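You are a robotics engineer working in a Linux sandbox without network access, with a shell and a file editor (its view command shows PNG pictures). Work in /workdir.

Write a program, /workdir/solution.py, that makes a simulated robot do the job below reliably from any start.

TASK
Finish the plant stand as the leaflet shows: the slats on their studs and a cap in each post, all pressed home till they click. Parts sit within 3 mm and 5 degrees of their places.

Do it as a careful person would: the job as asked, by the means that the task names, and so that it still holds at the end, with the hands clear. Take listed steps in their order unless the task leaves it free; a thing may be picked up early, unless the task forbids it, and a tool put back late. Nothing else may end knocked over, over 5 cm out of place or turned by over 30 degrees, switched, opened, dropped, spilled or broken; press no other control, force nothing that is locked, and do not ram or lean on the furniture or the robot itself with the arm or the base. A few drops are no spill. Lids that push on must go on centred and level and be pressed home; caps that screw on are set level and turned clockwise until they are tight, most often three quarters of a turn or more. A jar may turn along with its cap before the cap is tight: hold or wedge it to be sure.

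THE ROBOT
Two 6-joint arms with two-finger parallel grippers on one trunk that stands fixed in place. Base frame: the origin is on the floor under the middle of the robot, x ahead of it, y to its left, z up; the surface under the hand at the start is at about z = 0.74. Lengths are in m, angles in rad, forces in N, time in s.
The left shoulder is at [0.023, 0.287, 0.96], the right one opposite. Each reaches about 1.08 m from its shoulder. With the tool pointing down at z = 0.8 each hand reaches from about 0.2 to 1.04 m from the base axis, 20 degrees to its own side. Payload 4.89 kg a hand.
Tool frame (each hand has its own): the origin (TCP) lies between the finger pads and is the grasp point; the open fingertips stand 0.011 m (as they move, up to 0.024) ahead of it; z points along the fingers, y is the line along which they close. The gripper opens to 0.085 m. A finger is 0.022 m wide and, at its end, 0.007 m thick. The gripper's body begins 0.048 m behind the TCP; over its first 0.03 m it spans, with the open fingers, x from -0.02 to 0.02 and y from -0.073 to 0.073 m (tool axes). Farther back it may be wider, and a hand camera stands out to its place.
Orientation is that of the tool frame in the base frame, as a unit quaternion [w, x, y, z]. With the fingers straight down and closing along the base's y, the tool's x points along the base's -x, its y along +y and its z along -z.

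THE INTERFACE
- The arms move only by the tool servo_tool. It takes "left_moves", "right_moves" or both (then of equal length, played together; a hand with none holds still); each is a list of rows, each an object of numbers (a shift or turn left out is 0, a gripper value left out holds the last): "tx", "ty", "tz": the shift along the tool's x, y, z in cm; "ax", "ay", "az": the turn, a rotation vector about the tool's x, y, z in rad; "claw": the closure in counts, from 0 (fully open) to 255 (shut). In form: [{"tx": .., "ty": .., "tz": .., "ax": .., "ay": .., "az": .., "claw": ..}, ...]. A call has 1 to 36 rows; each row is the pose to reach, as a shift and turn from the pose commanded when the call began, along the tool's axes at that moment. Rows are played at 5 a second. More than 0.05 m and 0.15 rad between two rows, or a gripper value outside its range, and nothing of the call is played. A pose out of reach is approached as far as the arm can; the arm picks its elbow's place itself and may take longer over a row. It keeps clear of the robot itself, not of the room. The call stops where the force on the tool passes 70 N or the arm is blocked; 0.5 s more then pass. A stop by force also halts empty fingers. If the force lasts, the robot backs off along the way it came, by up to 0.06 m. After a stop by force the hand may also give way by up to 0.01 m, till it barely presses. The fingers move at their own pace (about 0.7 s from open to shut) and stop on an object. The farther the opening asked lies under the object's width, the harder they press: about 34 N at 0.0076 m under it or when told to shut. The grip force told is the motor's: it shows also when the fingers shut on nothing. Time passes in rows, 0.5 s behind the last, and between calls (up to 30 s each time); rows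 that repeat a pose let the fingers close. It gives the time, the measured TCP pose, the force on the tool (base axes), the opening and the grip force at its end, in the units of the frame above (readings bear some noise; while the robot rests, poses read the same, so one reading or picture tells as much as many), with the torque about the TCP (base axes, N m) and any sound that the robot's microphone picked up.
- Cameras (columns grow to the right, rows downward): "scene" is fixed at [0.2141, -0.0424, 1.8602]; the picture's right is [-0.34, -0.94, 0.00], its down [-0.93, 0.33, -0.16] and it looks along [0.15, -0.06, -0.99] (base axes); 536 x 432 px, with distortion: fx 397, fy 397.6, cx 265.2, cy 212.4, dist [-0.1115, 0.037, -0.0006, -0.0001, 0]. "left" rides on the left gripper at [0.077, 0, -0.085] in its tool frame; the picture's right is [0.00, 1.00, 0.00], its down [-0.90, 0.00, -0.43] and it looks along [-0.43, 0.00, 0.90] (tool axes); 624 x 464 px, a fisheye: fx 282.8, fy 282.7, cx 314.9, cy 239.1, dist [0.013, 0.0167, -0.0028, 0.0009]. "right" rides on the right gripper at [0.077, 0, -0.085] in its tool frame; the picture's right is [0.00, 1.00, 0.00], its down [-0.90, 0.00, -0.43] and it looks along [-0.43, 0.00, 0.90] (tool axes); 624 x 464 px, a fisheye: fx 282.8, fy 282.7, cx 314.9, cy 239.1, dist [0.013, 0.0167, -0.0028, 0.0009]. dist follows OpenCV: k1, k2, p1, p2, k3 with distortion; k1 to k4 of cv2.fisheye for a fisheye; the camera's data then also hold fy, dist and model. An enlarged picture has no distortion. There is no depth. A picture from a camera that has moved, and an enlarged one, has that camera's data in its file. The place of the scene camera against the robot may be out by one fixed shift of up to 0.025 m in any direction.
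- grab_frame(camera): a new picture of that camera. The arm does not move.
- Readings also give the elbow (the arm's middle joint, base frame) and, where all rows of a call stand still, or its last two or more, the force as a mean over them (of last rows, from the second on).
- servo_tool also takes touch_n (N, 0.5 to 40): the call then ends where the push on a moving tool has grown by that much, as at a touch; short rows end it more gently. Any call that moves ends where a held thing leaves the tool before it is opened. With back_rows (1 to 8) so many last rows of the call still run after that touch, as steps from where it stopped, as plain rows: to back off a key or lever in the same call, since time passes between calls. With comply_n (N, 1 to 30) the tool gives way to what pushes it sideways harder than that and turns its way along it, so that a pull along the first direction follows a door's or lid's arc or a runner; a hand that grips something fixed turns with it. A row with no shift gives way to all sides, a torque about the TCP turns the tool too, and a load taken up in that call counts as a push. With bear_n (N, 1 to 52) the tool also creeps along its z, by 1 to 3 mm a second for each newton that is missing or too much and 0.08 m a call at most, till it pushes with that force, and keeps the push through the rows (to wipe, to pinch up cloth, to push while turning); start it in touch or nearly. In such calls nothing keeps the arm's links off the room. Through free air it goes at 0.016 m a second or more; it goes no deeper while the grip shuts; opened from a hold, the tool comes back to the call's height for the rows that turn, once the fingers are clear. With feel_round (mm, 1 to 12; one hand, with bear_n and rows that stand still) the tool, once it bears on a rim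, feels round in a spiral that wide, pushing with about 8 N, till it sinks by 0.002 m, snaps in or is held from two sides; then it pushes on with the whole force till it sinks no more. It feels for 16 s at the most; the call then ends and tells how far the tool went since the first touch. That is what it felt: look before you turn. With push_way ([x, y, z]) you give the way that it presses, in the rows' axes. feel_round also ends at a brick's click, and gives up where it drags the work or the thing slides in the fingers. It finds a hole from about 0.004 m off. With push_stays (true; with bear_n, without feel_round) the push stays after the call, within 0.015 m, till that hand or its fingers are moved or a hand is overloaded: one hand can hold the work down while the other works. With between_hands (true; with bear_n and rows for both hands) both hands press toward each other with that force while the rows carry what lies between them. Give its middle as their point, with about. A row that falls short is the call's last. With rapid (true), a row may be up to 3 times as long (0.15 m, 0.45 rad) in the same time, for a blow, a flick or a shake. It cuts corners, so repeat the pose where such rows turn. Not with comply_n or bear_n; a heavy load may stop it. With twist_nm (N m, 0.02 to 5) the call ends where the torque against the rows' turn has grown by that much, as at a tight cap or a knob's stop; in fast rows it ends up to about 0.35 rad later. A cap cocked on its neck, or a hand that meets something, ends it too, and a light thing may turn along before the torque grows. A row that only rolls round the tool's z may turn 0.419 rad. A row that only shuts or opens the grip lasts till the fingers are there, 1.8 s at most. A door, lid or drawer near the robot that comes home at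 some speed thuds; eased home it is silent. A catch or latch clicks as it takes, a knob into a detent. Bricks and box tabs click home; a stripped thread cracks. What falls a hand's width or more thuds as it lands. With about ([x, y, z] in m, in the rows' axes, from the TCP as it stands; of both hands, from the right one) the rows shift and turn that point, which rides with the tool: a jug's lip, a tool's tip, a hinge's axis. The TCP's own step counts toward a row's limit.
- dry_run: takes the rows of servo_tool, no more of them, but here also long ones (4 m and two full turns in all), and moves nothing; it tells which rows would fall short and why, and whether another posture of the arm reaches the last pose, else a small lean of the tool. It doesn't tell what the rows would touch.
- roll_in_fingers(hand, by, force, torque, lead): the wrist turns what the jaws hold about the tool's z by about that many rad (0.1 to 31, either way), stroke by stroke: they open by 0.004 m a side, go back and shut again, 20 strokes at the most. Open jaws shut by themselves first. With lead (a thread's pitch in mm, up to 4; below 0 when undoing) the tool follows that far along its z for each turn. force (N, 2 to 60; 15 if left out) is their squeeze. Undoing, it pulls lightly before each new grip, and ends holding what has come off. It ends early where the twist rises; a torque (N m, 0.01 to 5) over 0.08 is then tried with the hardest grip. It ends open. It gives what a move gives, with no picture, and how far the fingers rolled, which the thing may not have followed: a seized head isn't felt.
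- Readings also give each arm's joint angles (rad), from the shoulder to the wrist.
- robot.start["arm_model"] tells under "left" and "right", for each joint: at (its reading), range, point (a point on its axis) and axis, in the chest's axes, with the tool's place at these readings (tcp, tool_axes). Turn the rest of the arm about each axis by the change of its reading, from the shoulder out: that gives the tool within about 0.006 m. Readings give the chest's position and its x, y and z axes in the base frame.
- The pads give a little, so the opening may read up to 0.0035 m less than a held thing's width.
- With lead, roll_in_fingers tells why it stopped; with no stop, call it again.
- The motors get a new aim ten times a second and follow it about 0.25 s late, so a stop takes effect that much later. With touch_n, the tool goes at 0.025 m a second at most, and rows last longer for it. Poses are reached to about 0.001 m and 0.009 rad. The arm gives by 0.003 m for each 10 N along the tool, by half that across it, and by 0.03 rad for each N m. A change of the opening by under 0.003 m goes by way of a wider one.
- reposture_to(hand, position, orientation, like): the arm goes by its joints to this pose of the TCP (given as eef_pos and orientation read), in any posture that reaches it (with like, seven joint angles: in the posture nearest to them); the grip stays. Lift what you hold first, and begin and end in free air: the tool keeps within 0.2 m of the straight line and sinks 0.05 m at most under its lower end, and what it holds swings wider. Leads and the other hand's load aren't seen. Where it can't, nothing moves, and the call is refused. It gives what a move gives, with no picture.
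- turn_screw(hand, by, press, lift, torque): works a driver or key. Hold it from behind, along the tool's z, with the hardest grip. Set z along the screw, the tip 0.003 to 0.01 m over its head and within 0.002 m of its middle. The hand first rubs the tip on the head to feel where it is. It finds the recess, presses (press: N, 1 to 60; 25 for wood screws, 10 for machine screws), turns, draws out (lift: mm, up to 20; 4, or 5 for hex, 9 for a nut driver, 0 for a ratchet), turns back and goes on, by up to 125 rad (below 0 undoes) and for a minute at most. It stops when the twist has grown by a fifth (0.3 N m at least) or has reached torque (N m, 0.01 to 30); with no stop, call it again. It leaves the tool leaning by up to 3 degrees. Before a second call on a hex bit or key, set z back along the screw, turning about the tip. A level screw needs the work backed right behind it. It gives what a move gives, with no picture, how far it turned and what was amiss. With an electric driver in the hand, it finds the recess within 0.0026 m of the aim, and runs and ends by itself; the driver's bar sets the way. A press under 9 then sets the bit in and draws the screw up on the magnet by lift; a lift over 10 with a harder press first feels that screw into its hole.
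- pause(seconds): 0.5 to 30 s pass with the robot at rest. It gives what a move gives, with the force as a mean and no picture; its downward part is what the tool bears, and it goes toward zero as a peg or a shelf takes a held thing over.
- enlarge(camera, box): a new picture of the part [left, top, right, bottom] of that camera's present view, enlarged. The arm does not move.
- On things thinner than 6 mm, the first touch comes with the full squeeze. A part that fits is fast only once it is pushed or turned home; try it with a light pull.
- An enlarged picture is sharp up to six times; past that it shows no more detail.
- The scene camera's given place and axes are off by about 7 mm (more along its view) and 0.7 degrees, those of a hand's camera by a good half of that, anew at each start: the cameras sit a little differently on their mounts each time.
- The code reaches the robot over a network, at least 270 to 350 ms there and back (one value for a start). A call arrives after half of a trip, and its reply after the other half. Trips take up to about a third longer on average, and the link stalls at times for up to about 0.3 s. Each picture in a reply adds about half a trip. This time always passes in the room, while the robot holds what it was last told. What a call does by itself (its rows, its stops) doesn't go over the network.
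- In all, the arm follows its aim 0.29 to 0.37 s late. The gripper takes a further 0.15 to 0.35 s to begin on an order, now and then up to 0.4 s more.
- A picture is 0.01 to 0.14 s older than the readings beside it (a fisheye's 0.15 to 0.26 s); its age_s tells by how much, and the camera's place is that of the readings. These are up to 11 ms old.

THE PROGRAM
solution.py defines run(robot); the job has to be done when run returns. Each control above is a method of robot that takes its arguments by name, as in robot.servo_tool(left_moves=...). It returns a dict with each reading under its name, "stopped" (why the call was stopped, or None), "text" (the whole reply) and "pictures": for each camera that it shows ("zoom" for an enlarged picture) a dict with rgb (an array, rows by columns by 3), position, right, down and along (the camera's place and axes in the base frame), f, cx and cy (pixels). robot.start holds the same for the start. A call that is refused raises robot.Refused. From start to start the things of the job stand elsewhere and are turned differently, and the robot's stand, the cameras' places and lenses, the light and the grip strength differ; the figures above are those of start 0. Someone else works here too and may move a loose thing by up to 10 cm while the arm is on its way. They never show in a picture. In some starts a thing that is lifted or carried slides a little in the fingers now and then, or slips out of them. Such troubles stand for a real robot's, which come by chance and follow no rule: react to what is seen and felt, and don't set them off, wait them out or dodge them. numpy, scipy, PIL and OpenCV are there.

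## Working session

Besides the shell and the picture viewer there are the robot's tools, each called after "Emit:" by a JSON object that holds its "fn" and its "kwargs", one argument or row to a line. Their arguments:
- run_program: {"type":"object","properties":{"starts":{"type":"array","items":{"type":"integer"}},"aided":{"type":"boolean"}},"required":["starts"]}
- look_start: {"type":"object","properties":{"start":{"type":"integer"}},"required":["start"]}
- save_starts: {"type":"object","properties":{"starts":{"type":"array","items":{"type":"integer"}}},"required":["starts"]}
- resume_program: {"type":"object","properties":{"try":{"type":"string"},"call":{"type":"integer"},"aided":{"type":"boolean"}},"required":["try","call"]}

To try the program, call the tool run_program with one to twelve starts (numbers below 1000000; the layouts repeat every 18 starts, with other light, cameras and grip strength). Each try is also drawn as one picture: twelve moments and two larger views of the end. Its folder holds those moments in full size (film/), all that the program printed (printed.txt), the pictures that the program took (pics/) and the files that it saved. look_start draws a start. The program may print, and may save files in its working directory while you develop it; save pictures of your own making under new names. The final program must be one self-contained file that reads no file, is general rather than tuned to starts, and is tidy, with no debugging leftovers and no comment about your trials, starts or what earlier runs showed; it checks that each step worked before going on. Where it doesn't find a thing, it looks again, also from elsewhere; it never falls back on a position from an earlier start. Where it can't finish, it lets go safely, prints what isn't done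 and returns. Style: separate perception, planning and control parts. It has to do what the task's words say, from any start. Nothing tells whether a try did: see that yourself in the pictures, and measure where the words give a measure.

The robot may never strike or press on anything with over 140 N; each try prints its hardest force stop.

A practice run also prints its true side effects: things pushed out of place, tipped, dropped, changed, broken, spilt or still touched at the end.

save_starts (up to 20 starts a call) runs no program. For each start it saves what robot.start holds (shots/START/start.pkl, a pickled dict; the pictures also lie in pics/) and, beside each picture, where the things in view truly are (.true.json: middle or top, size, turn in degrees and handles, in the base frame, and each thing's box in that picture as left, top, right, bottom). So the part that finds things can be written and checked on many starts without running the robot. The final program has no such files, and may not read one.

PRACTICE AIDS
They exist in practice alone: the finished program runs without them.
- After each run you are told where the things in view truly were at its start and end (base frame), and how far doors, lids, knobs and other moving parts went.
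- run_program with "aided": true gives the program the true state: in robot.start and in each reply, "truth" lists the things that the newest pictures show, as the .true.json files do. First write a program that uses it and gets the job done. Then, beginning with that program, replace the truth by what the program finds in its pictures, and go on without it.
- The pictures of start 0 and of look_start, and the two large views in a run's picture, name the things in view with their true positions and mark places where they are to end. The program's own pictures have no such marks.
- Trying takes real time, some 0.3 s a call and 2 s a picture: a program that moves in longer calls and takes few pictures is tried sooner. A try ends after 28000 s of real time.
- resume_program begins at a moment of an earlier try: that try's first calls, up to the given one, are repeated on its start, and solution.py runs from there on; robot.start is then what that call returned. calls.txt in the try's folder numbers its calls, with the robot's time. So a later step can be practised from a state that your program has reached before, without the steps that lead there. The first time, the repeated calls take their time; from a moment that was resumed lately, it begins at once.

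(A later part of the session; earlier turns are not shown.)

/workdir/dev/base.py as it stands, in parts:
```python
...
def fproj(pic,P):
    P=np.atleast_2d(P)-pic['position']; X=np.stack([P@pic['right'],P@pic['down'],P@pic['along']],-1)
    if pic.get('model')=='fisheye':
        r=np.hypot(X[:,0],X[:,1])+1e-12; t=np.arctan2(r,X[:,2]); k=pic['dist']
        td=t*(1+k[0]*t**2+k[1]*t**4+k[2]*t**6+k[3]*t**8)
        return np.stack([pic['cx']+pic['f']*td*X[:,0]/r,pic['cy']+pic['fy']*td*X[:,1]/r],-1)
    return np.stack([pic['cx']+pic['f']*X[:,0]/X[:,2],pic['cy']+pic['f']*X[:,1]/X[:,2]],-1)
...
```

Emit:
{"fn": "run_program", "kwargs": {
  "starts": [0],
  "aided": true
}}

```text
start 0: the program ran to its end; ended at 156 s after 90 calls; force stops 0; side effects: ps plug1 is still touched; picture: runs/007_start0/film.png
truly, at the start (base frame, m): wooden slat middle [0.49, 0.235, 0.757], turned -90.0 degrees; wooden slat middle [0.49, 0.3, 0.757], turned -90.0 degrees; wooden slat middle [0.49, 0.365, 0.757], turned -90.0 degrees; wooden slat middle [0.49, -0.255, 0.757], turned -90.0 degrees; wooden slat middle [0.49, -0.32, 0.757], turned -90.0 degrees; wooden slat middle [0.49, -0.385, 0.757], turned -90.0 degrees; square tube cap middle [0.301, -0.04, 0.761], turned 174.0 degrees; square tube cap middle [0.308, 0.213, 0.761], turned 25.0 degrees; square tube cap middle [0.534, 0.419, 0.751], turned -169.0 degrees; square tube cap middle [0.318, -0.324, 0.761], turned 8.0 degrees; square tube cap middle [0.404, -0.435, 0.751], turned 116.0 degrees; square tube cap middle [0.341, -0.437, 0.751], turned 93.0 degrees; stand frame middle [0.48, -0.01, 0.823], turned -90.0 degrees; stand leaflet middle [0.773, 0.093, 0.873], turned -79.0 degrees; stand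 parts board middle [0.455, -0.01, 0.745], turned -90.0 degrees
truly, at the end (base frame, m): wooden slat middle [0.482, 0.075, 0.823], turned -91.0 degrees; wooden slat middle [0.49, 0.3, 0.757], turned -90.0 degrees; wooden slat middle [0.49, 0.365, 0.757], turned -90.0 degrees; wooden slat middle [0.49, -0.255, 0.757], turned -90.0 degrees; wooden slat middle [0.49, -0.32, 0.757], turned -90.0 degrees; wooden slat middle [0.49, -0.385, 0.757], turned -90.0 degrees; square tube cap middle [0.301, -0.04, 0.761], turned 174.0 degrees; square tube cap middle [0.39, 0.161, 0.876], turned 0.0 degrees; square tube cap middle [0.534, 0.419, 0.751], turned -169.0 degrees; square tube cap middle [0.318, -0.324, 0.761], turned 8.0 degrees; square tube cap middle [0.404, -0.435, 0.751], turned 116.0 degrees; square tube cap middle [0.341, -0.437, 0.751], turned 93.0 degrees; stand frame middle [0.481, -0.01, 0.823], turned -90.0 degrees; stand parts board middle [0.455, -0.01, 0.745], turned -90.0 degrees; stand leaflet middle [0.773, 0.093, 0.873], turned -79.0 degrees; red tape gun middle [0.464, 0.564, 0.769], turned 10.0 degrees
anged by as much as was asked; the commanded pose now lies on the row's line, as far along as the tool got ["stopped in row 5 (left hand): the force on the tool changed by as much as was asked; the commanded pose now lies on the row's line, as far along as the tool got"]
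up [-1.e-04  3.e-04 -8.e-04]
[([0.386, 0.162, 0.852], 0.0, 0)] [0.3855 0.1621 0.8766]
touch(0, 0.002) t 128.9 p [0.385  0.1609 0.8694] cmd [0.385  0.1609 0.8694] F [-0.4 -3.6 -1.5] T [-0.13, 0.06, 0.0] w 0.0246 ff 33.8 | stopped in row 5 (left hand): the force on the tool changed by as much as was asked; the commanded pose now lies on the row's line, as far along as the tool got ["stopped in row 5 (left hand): the force on the tool changed by as much as was asked; the commanded pose now lies on the row's line, as far along as the tool got"]
up [0.0004 0.0016 0.0003]
[([0.388, 0.16, 0.853], 0.0, 0)] [0.3876 0.1596 0.8775]
touch(0.003, 0) t 135.3 p [0.3878 0.1598 0.8724] cmd [0.3878 0.1598 0.8724] F [0.7 0.2 0.8] T [-0.01, -0.03, 0.0] w 0.0246 ff 34.3 | stopped in row 5 (left hand): the force on the tool changed by as much as was asked; the commanded pose now lies on the row's line, as far along as the tool got ["stopped in row 5 (left hand): the force on the tool changed by as much as was asked; the commanded pose now lies on the row's line, as far along as the tool got"]
up [-0.0005 -0.0002 -0.0006]
[([0.386, 0.163, 0.852], 0.0, 0)] [0.3853 0.1627 0.8766]
touch(0, 0.003) t 141.7 p [0.3848 0.1626 0.8723] cmd [0.3848 0.1626 0.8723] F [0.4 0.  1.8] T [0.0, -0.01, 0.01] w 0.0246 ff 34.1 | stopped in row 5 (left hand): the force on the tool changed by as much as was asked; the commanded pose now lies on the row's line, as far along as the tool got ["stopped in row 5 (left hand): the force on the tool changed by as much as was asked; the commanded pose now lies on the row's line, as far along as the tool got"]
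up [-0.0002  0.0003 -0.0004]
side t 149.4 p [0.3853 0.1603 0.8691] cmd [0.3856 0.1595 0.8695] F [-1.7  0.5  0.6] T [-0.01, 0.08, 0.02] w 0.0246 ff 33.8 | None []
side t 151.0 p [0.3862 0.1605 0.8693] cmd [0.3866 0.1595 0.8695] F [-4.7  0.1  1.1] T [-0.04, 0.14, -0.01] w 0.0246 ff 34.0 | None []
side t 152.5 p [0.3874 0.1607 0.8692] cmd [0.3876 0.1595 0.8695] F [-4.8  0.  -0.2] T [0.06, 0.13, 0.0] w 0.0246 ff 33.5 | None []
side t 154.0 p [0.388  0.1605 0.8692] cmd [0.3886 0.1595 0.8695] F [-4.6  2.1  0.1] T [0.06, 0.17, -0.03] w 0.0246 ff 34.7 | None []
[([0.481, -0.01, 0.823], -90.0, 0)]
```

```bash
cd /workdir/runs/007_start0; sed -e 's/\["stopped.*"\]//' -e 's/the force on the tool changed.*got//' printed.txt | head -34 | cut -c1-210; python3 - <<'EOF'
import sys; sys.path.insert(0,'../../dev')
from base import *
ims=[]
for n in ['g0','g1','g2','g3']:
    z=pickle.load(open(n+'.pkl','rb')); im=z['rgb'][:,:,::-1].copy(); im=(255*(im/255.)**.6).astype(np.uint8)
    ax=0 if n=='g0' else 1
    for a in np.arange(-.12,.121,.02):
        for b in np.arange(-.2,.041,.02):
            P=np.zeros(3);P[ax]=a;P[2]=b; u=fproj(z,z['op']+z['oR']@P)[0]
            cv2.circle(im,(int(u[0]),int(u[1])),3 if abs(a)<1e-6 and abs(b)<1e-6 else 1,(0,0,255),-1)
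    print(n,z['w']); ims.append(cv2.resize(im,(624,624)) if im.shape[:2]!=(624,624) else im)
cv2.imwrite('../../pics/t.png',np.vstack([np.hstack(ims[:2]),np.hstack([ims[2],cv2.resize(cv2.imread('under.png'),(624,624))])]))
import glob
for f in sorted(glob.glob('../00[567]*/*.pkl')):
    z=pickle.load(open(f,'rb')); print(f[3:6],((z['position']-z['tp']-z['tR']@[.077,0,-.085])*1000).round(1),end=' ')
EOF
```

```text
[-9.08451781e-04 -6.03375174e-05  3.32501541e-05]
([0.479, 0.074, 0.901], -90.0, 0) [0.479  0.0743 0.9193]
touch(0.002, 0) t 46.6 p [0.4814 0.0744 0.8506] cmd [0.4814 0.0744 0.8506] F [-0.7 -0.1 -0.6] T [0.05, 0.01, 0.03] w 0.03 ff 33.9 | stopped in row 5 (left hand):  
stay t 48.1 p [0.4814 0.0743 0.8506] cmd [0.4814 0.0744 0.8506] F [-1.9  1.   1.1] T [0.04, 0.06, 0.04] w 0.03 ff 34.1 | None []
up [0.0015 0.0006 0.0007]
touch(0, 0.002) t 54.6 p [0.4796 0.0762 0.8457] cmd [0.4796 0.0762 0.8457] F [ 2.4 -3.7  1. ] T [-0.11, -0.01, 0.05] w 0.03 ff 33.7 | None []
stay t 56.1 p [0.4797 0.0761 0.8446] cmd [0.4796 0.0762 0.8457] F [ 0.3 -3.6  0. ] T [-0.08, 0.0, 0.09] w 0.03 ff 33.9 | None []
up [ 0.0006  0.0009 -0.0008]
touch(0.003, 0) t 62.4 p [0.4838 0.0744 0.8528] cmd [0.4838 0.0744 0.8528] F [-0.5 -1.3 -0.6] T [0.02, -0.03, -0.03] w 0.03 ff 33.8 | stopped in row 4 (left hand):  
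stay t 63.9 p [0.4838 0.0744 0.8528] cmd [0.4838 0.0744 0.8528] F [-0.3  0.2  0.1] T [-0.01, -0.03, 0.01] w 0.03 ff 33.7 | None []
up [-0.0003  0.0001 -0.0006]
touch(0, 0.003) t 70.5 p [0.4804 0.077  0.8469] cmd [0.4804 0.077  0.8469] F [-0.4 -2.5  4.4] T [-0.01, 0.24, -0.09] w 0.03 ff 34.1 | None []
stay t 72.0 p [0.4803 0.077  0.8468] cmd [0.4804 0.077  0.8469] F [ 2.6 -1.3  5. ] T [-0.01, 0.2, -0.11] w 0.03 ff 33.5 | None []
up [-0.0011  0.0004 -0.002 ]
seat t 79.2 p [0.48   0.0753 0.8406] cmd [0.48   0.0753 0.8406] F [ 0.6 -0.8  0.6] T [0.0, -0.2, -0.01] w 0.03 ff 33.8 | stopped in row 9 (left hand): "]
stay t 80.7 p [0.48   0.0753 0.8407] cmd [0.48   0.0753 0.8406] F [0.6 2.9 0. ] T [0.09, -0.31, 0.0] w 0.03 ff 34.0 | None []
open t 82.9 p [0.4799 0.0744 0.8406] cmd [0.48   0.0753 0.8406] F [-0.3  0.4 -0.2] T [0.0, -0.02, -0.03] w 0.0402 ff 0.0 | None []
tip t 89.8 p [0.4808 0.0739 0.8538] cmd [0.4808 0.0739 0.8538] F [-0.2  0.7 -0.7] T [0.02, 0.0, -0.01] w 0.0002 ff 26.1 | stopped in row 5 (left hand):  
press t 91.6 p [0.4808 0.0739 0.8537] cmd [0.4808 0.0739 0.8458] F [-4.1  2.7 19.4] T [0.06, 0.1, -0.02] w 0.0002 ff 23.8 | None []
grip t 101.2 p [0.3077 0.2128 0.7855] cmd [0.3076 0.2129 0.7854] F [ 0.1 -0.1  0.5] T [0.02, -0.01, 0.01] w 0.0246 ff 33.6 | None []
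[([0.386, 0.16, 0.852], 0.0, 0)] [0.3857 0.1601 0.8769]
touch(0.001, 0) t 109.6 p [0.3848 0.1607 0.8643] cmd [0.3848 0.1607 0.8643] F [-0.8  1.  -0.4] T [0.02, 0.04, 0.0] w 0.0246 ff 33.6 | None []
up [ 4.e-04 -3.e-04  1.e-04]
[([0.385, 0.16, 0.853], 0.0, 0)] [0.3852 0.1603 0.8773]
touch(0, 0.001) t 116.1 p [0.3847 0.1603 0.8656] cmd [0.3847 0.1603 0.8656] F [-0.6  0.   0.2] T [0.0, 0.04, -0.04] w 0.0246 ff 33.8 | None []
up [ 4.e-04 -1.e-04 -2.e-04]
[([0.387, 0.159, 0.853], 0.0, 0)] [0.3871 0.1593 0.8772]
touch(0.002, 0) t 122.5 p [0.3872 0.1602 0.8725] cmd [0.3872 0.1602 0.8725] F [ 0.5 -0.6  0.4] T [-0.02, -0.01, -0.02] w 0.0246 ff 33.8 | stopped in row 5 (left hand):  
up [-1.e-04  3.e-04 -8.e-04]
[([0.386, 0.162, 0.852], 0.0, 0)] [0.3855 0.1621 0.8766]
touch(0, 0.002) t 128.9 p [0.385  0.1609 0.8694] cmd [0.385  0.1609 0.8694] F [-0.4 -3.6 -1.5] T [-0.13, 0.06, 0.0] w 0.0246 ff 33.8 | stopped in row 5 (left hand):  
up [0.0004 0.0016 0.0003]
[([0.388, 0.16, 0.853], 0.0, 0)] [0.3876 0.1596 0.8775]
touch(0.003, 0) t 135.3 p [0.3878 0.1598 0.8724] cmd [0.3878 0.1598 0.8724] F [0.7 0.2 0.8] T [-0.01, -0.03, 0.0] w 0.0246 ff 34.3 | stopped in row 5 (left hand):  
g0 0.0851
g1 0.0851
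g2 0.0286
g3 0.0
005 [ 1.  -0.3 -0.7] 005 [ 0.7 -0.  -0.8] 005 [ 0.7 -0.  -0.8] 005 [ 0.7 -0.  -0.8] 005 [ 0.7 -0.  -0.8] 005 [ 0.7 -0.  -0.8] 005 [ 0.2 -0.3 -0.6] 005 [ 0.7 -0.1 -1.1] 005 [ 0.7 -0.1 -0.9] 005 [ 0.7 -0.1 -1. ] 005 [ 0.7 -0.1 -1. ] 005 [ 0.7 -0.1 -1. ] 005 [ 0.7 -0.1 -1. ] 005 [ 0.4 -0.3 -0.6] 005 [ 1.1 -0.3 -0.8] 005 [ 0.4 -0.3 -1. ] 005 [ 1.1 -0.2 -0.6] 005 [ 1.1 -0.2 -0.6] 006 [-0.  -0.5 -0.2] 006 [ 0.3  0.  -0.4] 006 [ 0.2  0.2 -0.5] 006 [ 0.1  0.2 -0.4] 006 [ 0.1  0.2 -0.4] 006 [ 0.1  0.2 -0.6] 006 [-0.2  0.2 -0.5] 006 [-0.   0.2 -0.2] 006 [-0.1  0.3 -0.2] 007 [-0.1  0.2 -0.1] 007 [ 0.7 -0.1 -0.5] 007 [ 0.7 -0.1 -0.5] 007 [ 0.7 -0.1 -0.5] 007 [ 0.7 -0.1 -0.5] 007 [-0.1  0.1 -0.1] 007 [ 0.9  1.  -0.6] 
```

View /workdir/pics/t.png

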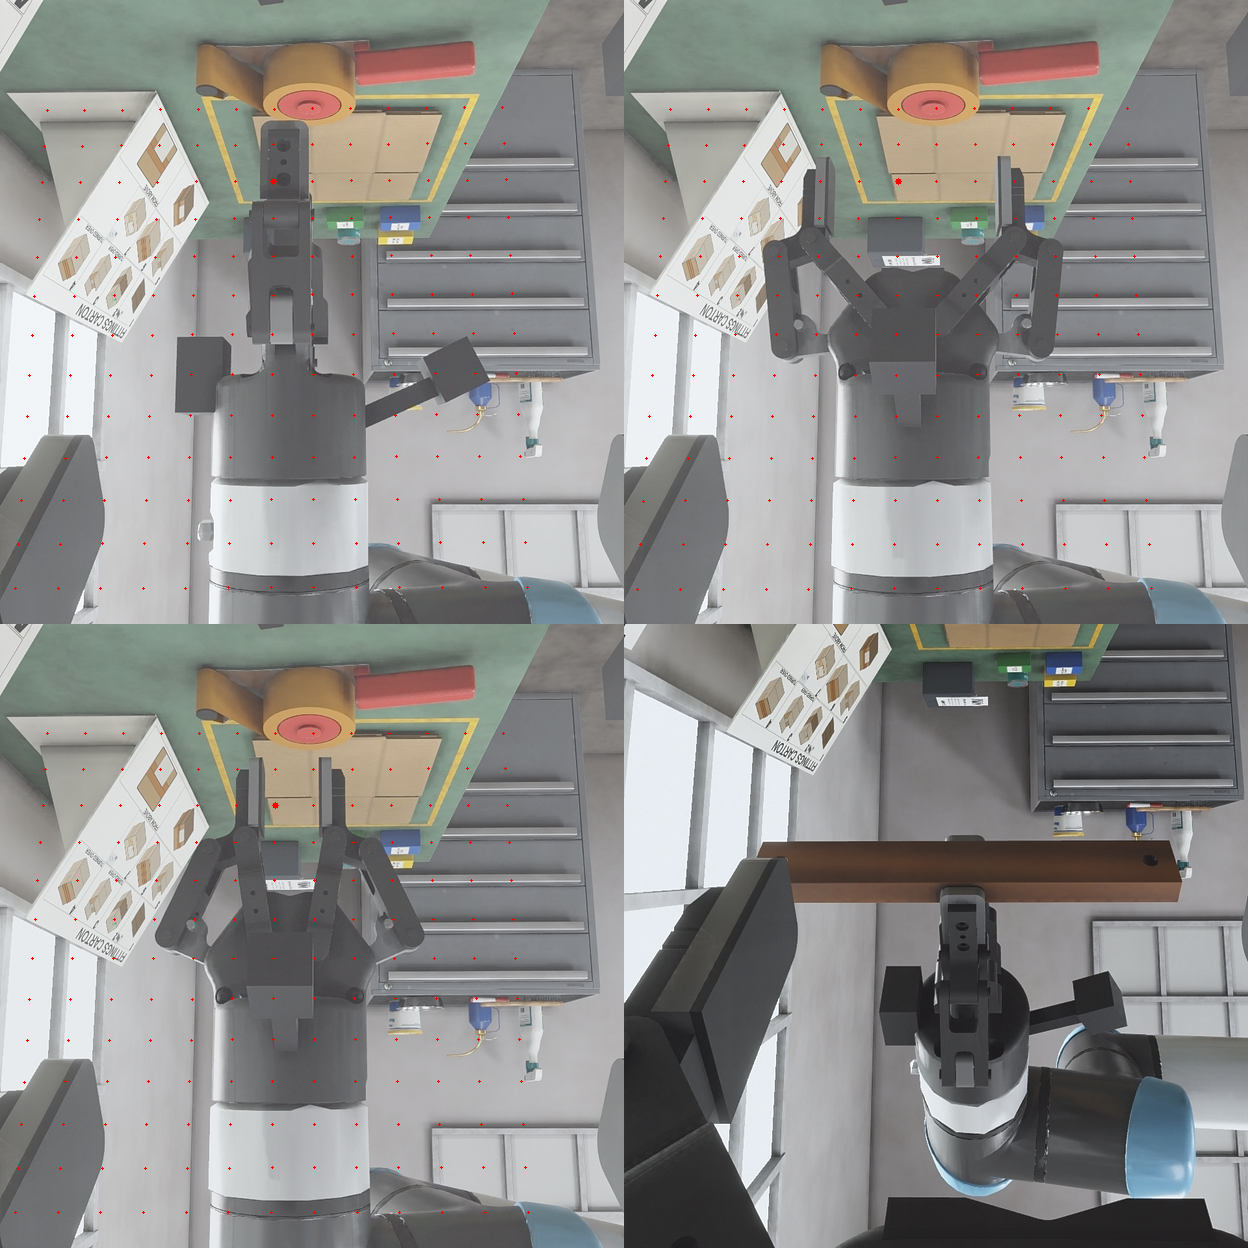

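```bash
cd /workdir; grep -n "^seat" runs/007_start0/printed.txt | cut -c100-700; cat > dev/col.py <<'EOF'
import sys,json; sys.path.insert(0,'dev')
from base import *
import matplotlib
EOF
python3 dev/col.py 2>&1 | tail -1; cat > dev/col.py <<'EOF'
import sys,json; sys.path.insert(0,'dev')
from base import *
def truth(s):
    th={}
    for k in (s%18,s%18+18):
      for c in ['scene','left','right']:
        for t in json.load(open(f'shots/{k}/pics/000_{c}.true.json'))['things']: th[(t['name'],tuple(t['centre']))]=t
    return list(th.values())
if __name__=='__main__':
  ims=[]
  for s in range(36):
    d=pickle.load(open(f'shots/{s}/start.pkl','rb')); T=truth(s)
    fr=[t for t in T if t['name']=='stand frame'][0]; Rf=Rot.from_euler('z',fr['yaw']+90,degrees=True).as_matrix(); c=np.array([*fr['centre'][:2],0])
    for h in ('left','right'):
        z=d['pictures'][h]; im=cv2.blur(z['rgb'].astype(np.float32),(3,3))
        def samp(P):
            u=fproj(z,np.array(P)); ok=(u[:,1]>3)&(u[:,1]<285)&(np.hypot(u[:,0]-315,u[:,1]-239)<280)
            u=u[ok].round().astype(int)
            if not len(u): return '      -        '
            v=np.median(im[u[:,1],u[:,0]],0)+1; return '%3d %+.2f %+.2f'%(v[1],np.log(v[0]/v[1]),np.log(v[2]/v[1]))
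        v=im[440:460,280:340].reshape(-1,3).mean(0)+1
        w=np.median(im[385:400,150:165].reshape(-1,3),0)+1
        if s<18: print(s,h[0],'slat',samp([np.array(t['centre'])+[0,0,.007] for t in T if 'slat' in t['name']]),'|cap',samp([t['centre'] for t in T if 'cap' in t['name']]),
          '|board',samp([c+Rf@[x,y,.75] for x in (-.15,-.03,.03) for y in (-.3,-.09,.09,.3)]),'|table',samp([c+Rf@[x,y,.74] for x in (-.1,.0,.17) for y in (-.45,.45)]),'|teal',samp([c+Rf@[x,y,.875 if y<0 else .815] for x in (-.095,.095) for y in (-.11,-.06,.06,.11)]),'|grip %3d %+.2f %+.2f'%(v[1],np.log(v[0]/v[1]),np.log(v[2]/v[1])))
        if h=='right': ims.append(cv2.resize(z['rgb'][:,:,::-1],(312,232),interpolation=cv2.INTER_AREA))
  cv2.imwrite('pics/t.png',np.vstack([np.hstack(ims[i*6:i*6+6]) for i in range(4)]))
EOF
python3 dev/col.py
```

```text
 -0.01] w 0.03 ff 33.8 | stopped in row 9 (left hand): the force on the tool changed by as much as was asked; the commanded pose now lies on the row's line, as far along as the tool got ['heard: snap', "stopped in row 9 (left hand): the force on the tool changed by as much as was asked; the commanded pose now lies on the row's line, as far along as the tool got"]
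ModuleNotFoundError: No module named 'matplotlib'
0 l slat  95 +0.35 -0.29 |cap  63 +0.04 -0.01 |board 131 +0.21 -0.38 |table 123 -0.17 -0.17 |teal 143 -0.75 -0.00 |grip  43 +0.06 -0.01
0 r slat 115 +0.32 -0.30 |cap  80 -0.01 +0.04 |board 168 +0.14 -0.34 |table 134 -0.18 -0.11 |teal 180 -0.73 +0.02 |grip  49 +0.00 +0.03
1 l slat 106 +0.36 -0.40 |cap  65 +0.00 +0.00 |board 141 +0.25 -0.09 |table 131 +0.02 -0.14 |teal 171 -0.96 +0.00 |grip  49 +0.02 -0.01
1 r slat       -         |cap  56 +0.04 -0.03 |board 126 +0.14 -0.28 |table 110 -0.16 -0.21 |teal 164 -0.61 -0.01 |grip  41 +0.07 -0.04
2 l slat 108 +0.25 -0.24 |cap  73 -0.02 +0.05 |board 140 +0.16 -0.36 |table 137 -0.23 -0.14 |teal 145 -0.91 +0.03 |grip  44 +0.01 +0.01
2 r slat 115 +0.27 -0.35 |cap  53 +0.02 +0.04 |board 160 +0.14 -0.35 |table 119 -0.21 -0.16 |teal 166 -0.73 +0.03 |grip  46 +0.03 +0.01
3 l slat 110 +0.33 -0.31 |cap  63 +0.02 +0.00 |board 149 +0.22 -0.32 |table 130 -0.16 -0.16 |teal 161 -0.93 +0.00 |grip  64 +0.01 -0.01
3 r slat 111 +0.33 -0.29 |cap  60 +0.03 +0.00 |board 159 +0.15 -0.37 |table 113 -0.15 -0.19 |teal 163 -0.81 +0.00 |grip  54 +0.04 -0.02
4 l slat  82 +0.31 -0.22 |cap  53 +0.05 -0.00 |board 100 +0.33 -0.29 |table  91 -0.16 -0.20 |teal 115 -0.85 -0.02 |grip  46 +0.06 -0.01
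4 r slat 100 +0.29 -0.31 |cap  59 -0.01 +0.02 |board 135 +0.16 -0.38 |table 115 -0.24 -0.15 |teal 150 -0.87 -0.01 |grip  54 -0.01 +0.01
5 l slat  83 +0.37 -0.24 |cap  53 +0.05 +0.01 |board 122 +0.22 -0.39 |table 112 -0.18 -0.19 |teal 119 -0.84 +0.00 |grip  64 +0.04 -0.01
5 r slat  92 +0.32 -0.21 |cap       -         |board 147 +0.17 -0.34 |table 107 +0.28 -0.23 |teal 157 -0.81 +0.03 |grip  62 +0.00 +0.02
6 l slat 149 -0.98 +0.03 |cap  90 -0.03 +0.02 |board 220 -0.01 -0.20 |table       -         |teal 224 -0.69 +0.03 |grip  62 -0.03 +0.01
6 r slat  99 +0.33 -0.30 |cap  88 +0.04 -0.03 |board 181 +0.13 -0.37 |table 116 -0.11 -0.38 |teal 195 -0.70 -0.02 |grip 107 +0.03 -0.03
7 l slat 145 +0.30 -0.22 |cap  87 -0.02 +0.07 |board 181 +0.14 -0.27 |table 160 -0.03 -0.15 |teal 190 -0.93 +0.08 |grip  63 -0.01 +0.07
7 r slat 116 +0.32 -0.27 |cap  60 +0.02 +0.03 |board 135 +0.23 -0.19 |table 131 -0.18 -0.12 |teal 161 -0.68 +0.04 |grip  52 +0.03 +0.03
8 l slat  84 +0.35 -0.22 |cap  65 +0.05 +0.06 |board 110 +0.27 -0.36 |table  91 +0.03 -0.23 |teal 121 -0.96 +0.04 |grip  53 +0.08 -0.01
8 r slat 123 +0.29 -0.33 |cap  74 +0.04 +0.05 |board 168 +0.14 -0.31 |table 125 -0.17 -0.12 |teal 173 -0.68 +0.01 |grip  54 +0.05 -0.01
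9 l slat 120 +0.33 -0.27 |cap  81 +0.00 +0.05 |board 165 +0.14 -0.33 |table 130 -0.20 -0.13 |teal 180 -0.82 +0.02 |grip  45 +0.04 +0.01
9 r slat 147 +0.29 -0.29 |cap 100 -0.01 +0.02 |board 227 +0.08 -0.26 |table 150 -0.13 -0.13 |teal 215 -0.63 -0.00 |grip  52 +0.04 -0.01
10 l slat 110 +0.32 -0.26 |cap  74 +0.03 +0.03 |board 158 +0.18 -0.35 |table 137 -0.17 -0.13 |teal 160 -0.73 +0.01 |grip  61 +0.03 +0.00
10 r slat 124 +0.35 -0.23 |cap  71 +0.06 +0.04 |board 159 +0.21 -0.32 |table 132 -0.13 -0.14 |teal 188 -0.67 +0.03 |grip  63 +0.08 +0.01
11 l slat 168 -0.95 -0.03 |cap  77 +0.00 -0.02 |board 189 +0.12 -0.19 |table       -         |teal 200 -0.40 -0.04 |grip  63 +0.05 -0.04
11 r slat 110 +0.38 -0.33 |cap  59 +0.11 -0.02 |board 188 +0.15 -0.35 |table  96 -0.13 -0.22 |teal 199 -0.69 -0.01 |grip  71 +0.10 -0.08
12 l slat  84 +0.32 -0.29 |cap  55 -0.01 +0.02 |board 123 +0.16 -0.36 |table  87 +0.14 -0.21 |teal 124 -0.90 +0.00 |grip  34 +0.04 -0.00
12 r slat 116 +0.32 -0.26 |cap       -         |board 170 +0.17 -0.36 |table 118 -0.14 -0.15 |teal 162 -0.83 -0.02 |grip  46 +0.06 -0.03
13 l slat  90 +0.33 -0.22 |cap       -         |board 118 +0.23 -0.36 |table 114 -0.19 -0.14 |teal 127 -0.86 +0.03 |grip  49 +0.04 -0.01
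13 r slat 111 +0.33 -0.29 |cap  81 +0.01 +0.00 |board 123 +0.21 -0.25 |table 119 -0.05 -0.14 |teal 165 -0.66 -0.02 |grip  57 +0.02 -0.02
14 l slat 117 +0.35 -0.32 |cap  76 +0.05 -0.05 |board 150 +0.28 -0.41 |table 146 -0.14 -0.20 |teal 167 -0.77 -0.04 |grip  50 +0.07 -0.05
14 r slat  92 +0.43 -0.38 |cap  68 +0.09 -0.04 |board 135 +0.23 -0.42 |table 107 -0.15 -0.24 |teal 153 -0.65 -0.03 |grip  45 +0.10 -0.04
15 l slat       -         |cap  65 +0.00 +0.00 |board 167 +0.12 -0.30 |table       -         |teal       -         |grip  56 +0.02 +0.02
15 r slat       -         |cap  76 +0.02 +0.00 |board 181 +0.12 -0.28 |table       -         |teal       -         |grip  56 +0.05 -0.01
16 l slat  92 +0.34 -0.24 |cap       -         |board 105 +0.27 -0.29 |table 110 -0.17 -0.13 |teal 121 -0.79 +0.04 |grip  54 +0.03 +0.04
16 r slat 115 +0.31 -0.24 |cap  85 +0.07 +0.00 |board 148 +0.21 -0.34 |table 124 -0.18 -0.17 |teal 169 -0.80 +0.02 |grip  56 +0.05 +0.01
17 l slat  89 +0.38 -0.32 |cap  55 -0.13 -0.01 |board 131 +0.21 -0.35 |table 124 -0.15 -0.18 |teal 139 -0.86 -0.00 |grip  85 +0.06 -0.06
17 r slat  88 +0.36 -0.26 |cap  55 +0.02 +0.01 |board 148 +0.19 -0.24 |table 100 -0.20 -0.20 |teal 157 -0.64 -0.00 |grip  61 +0.03 -0.03
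```

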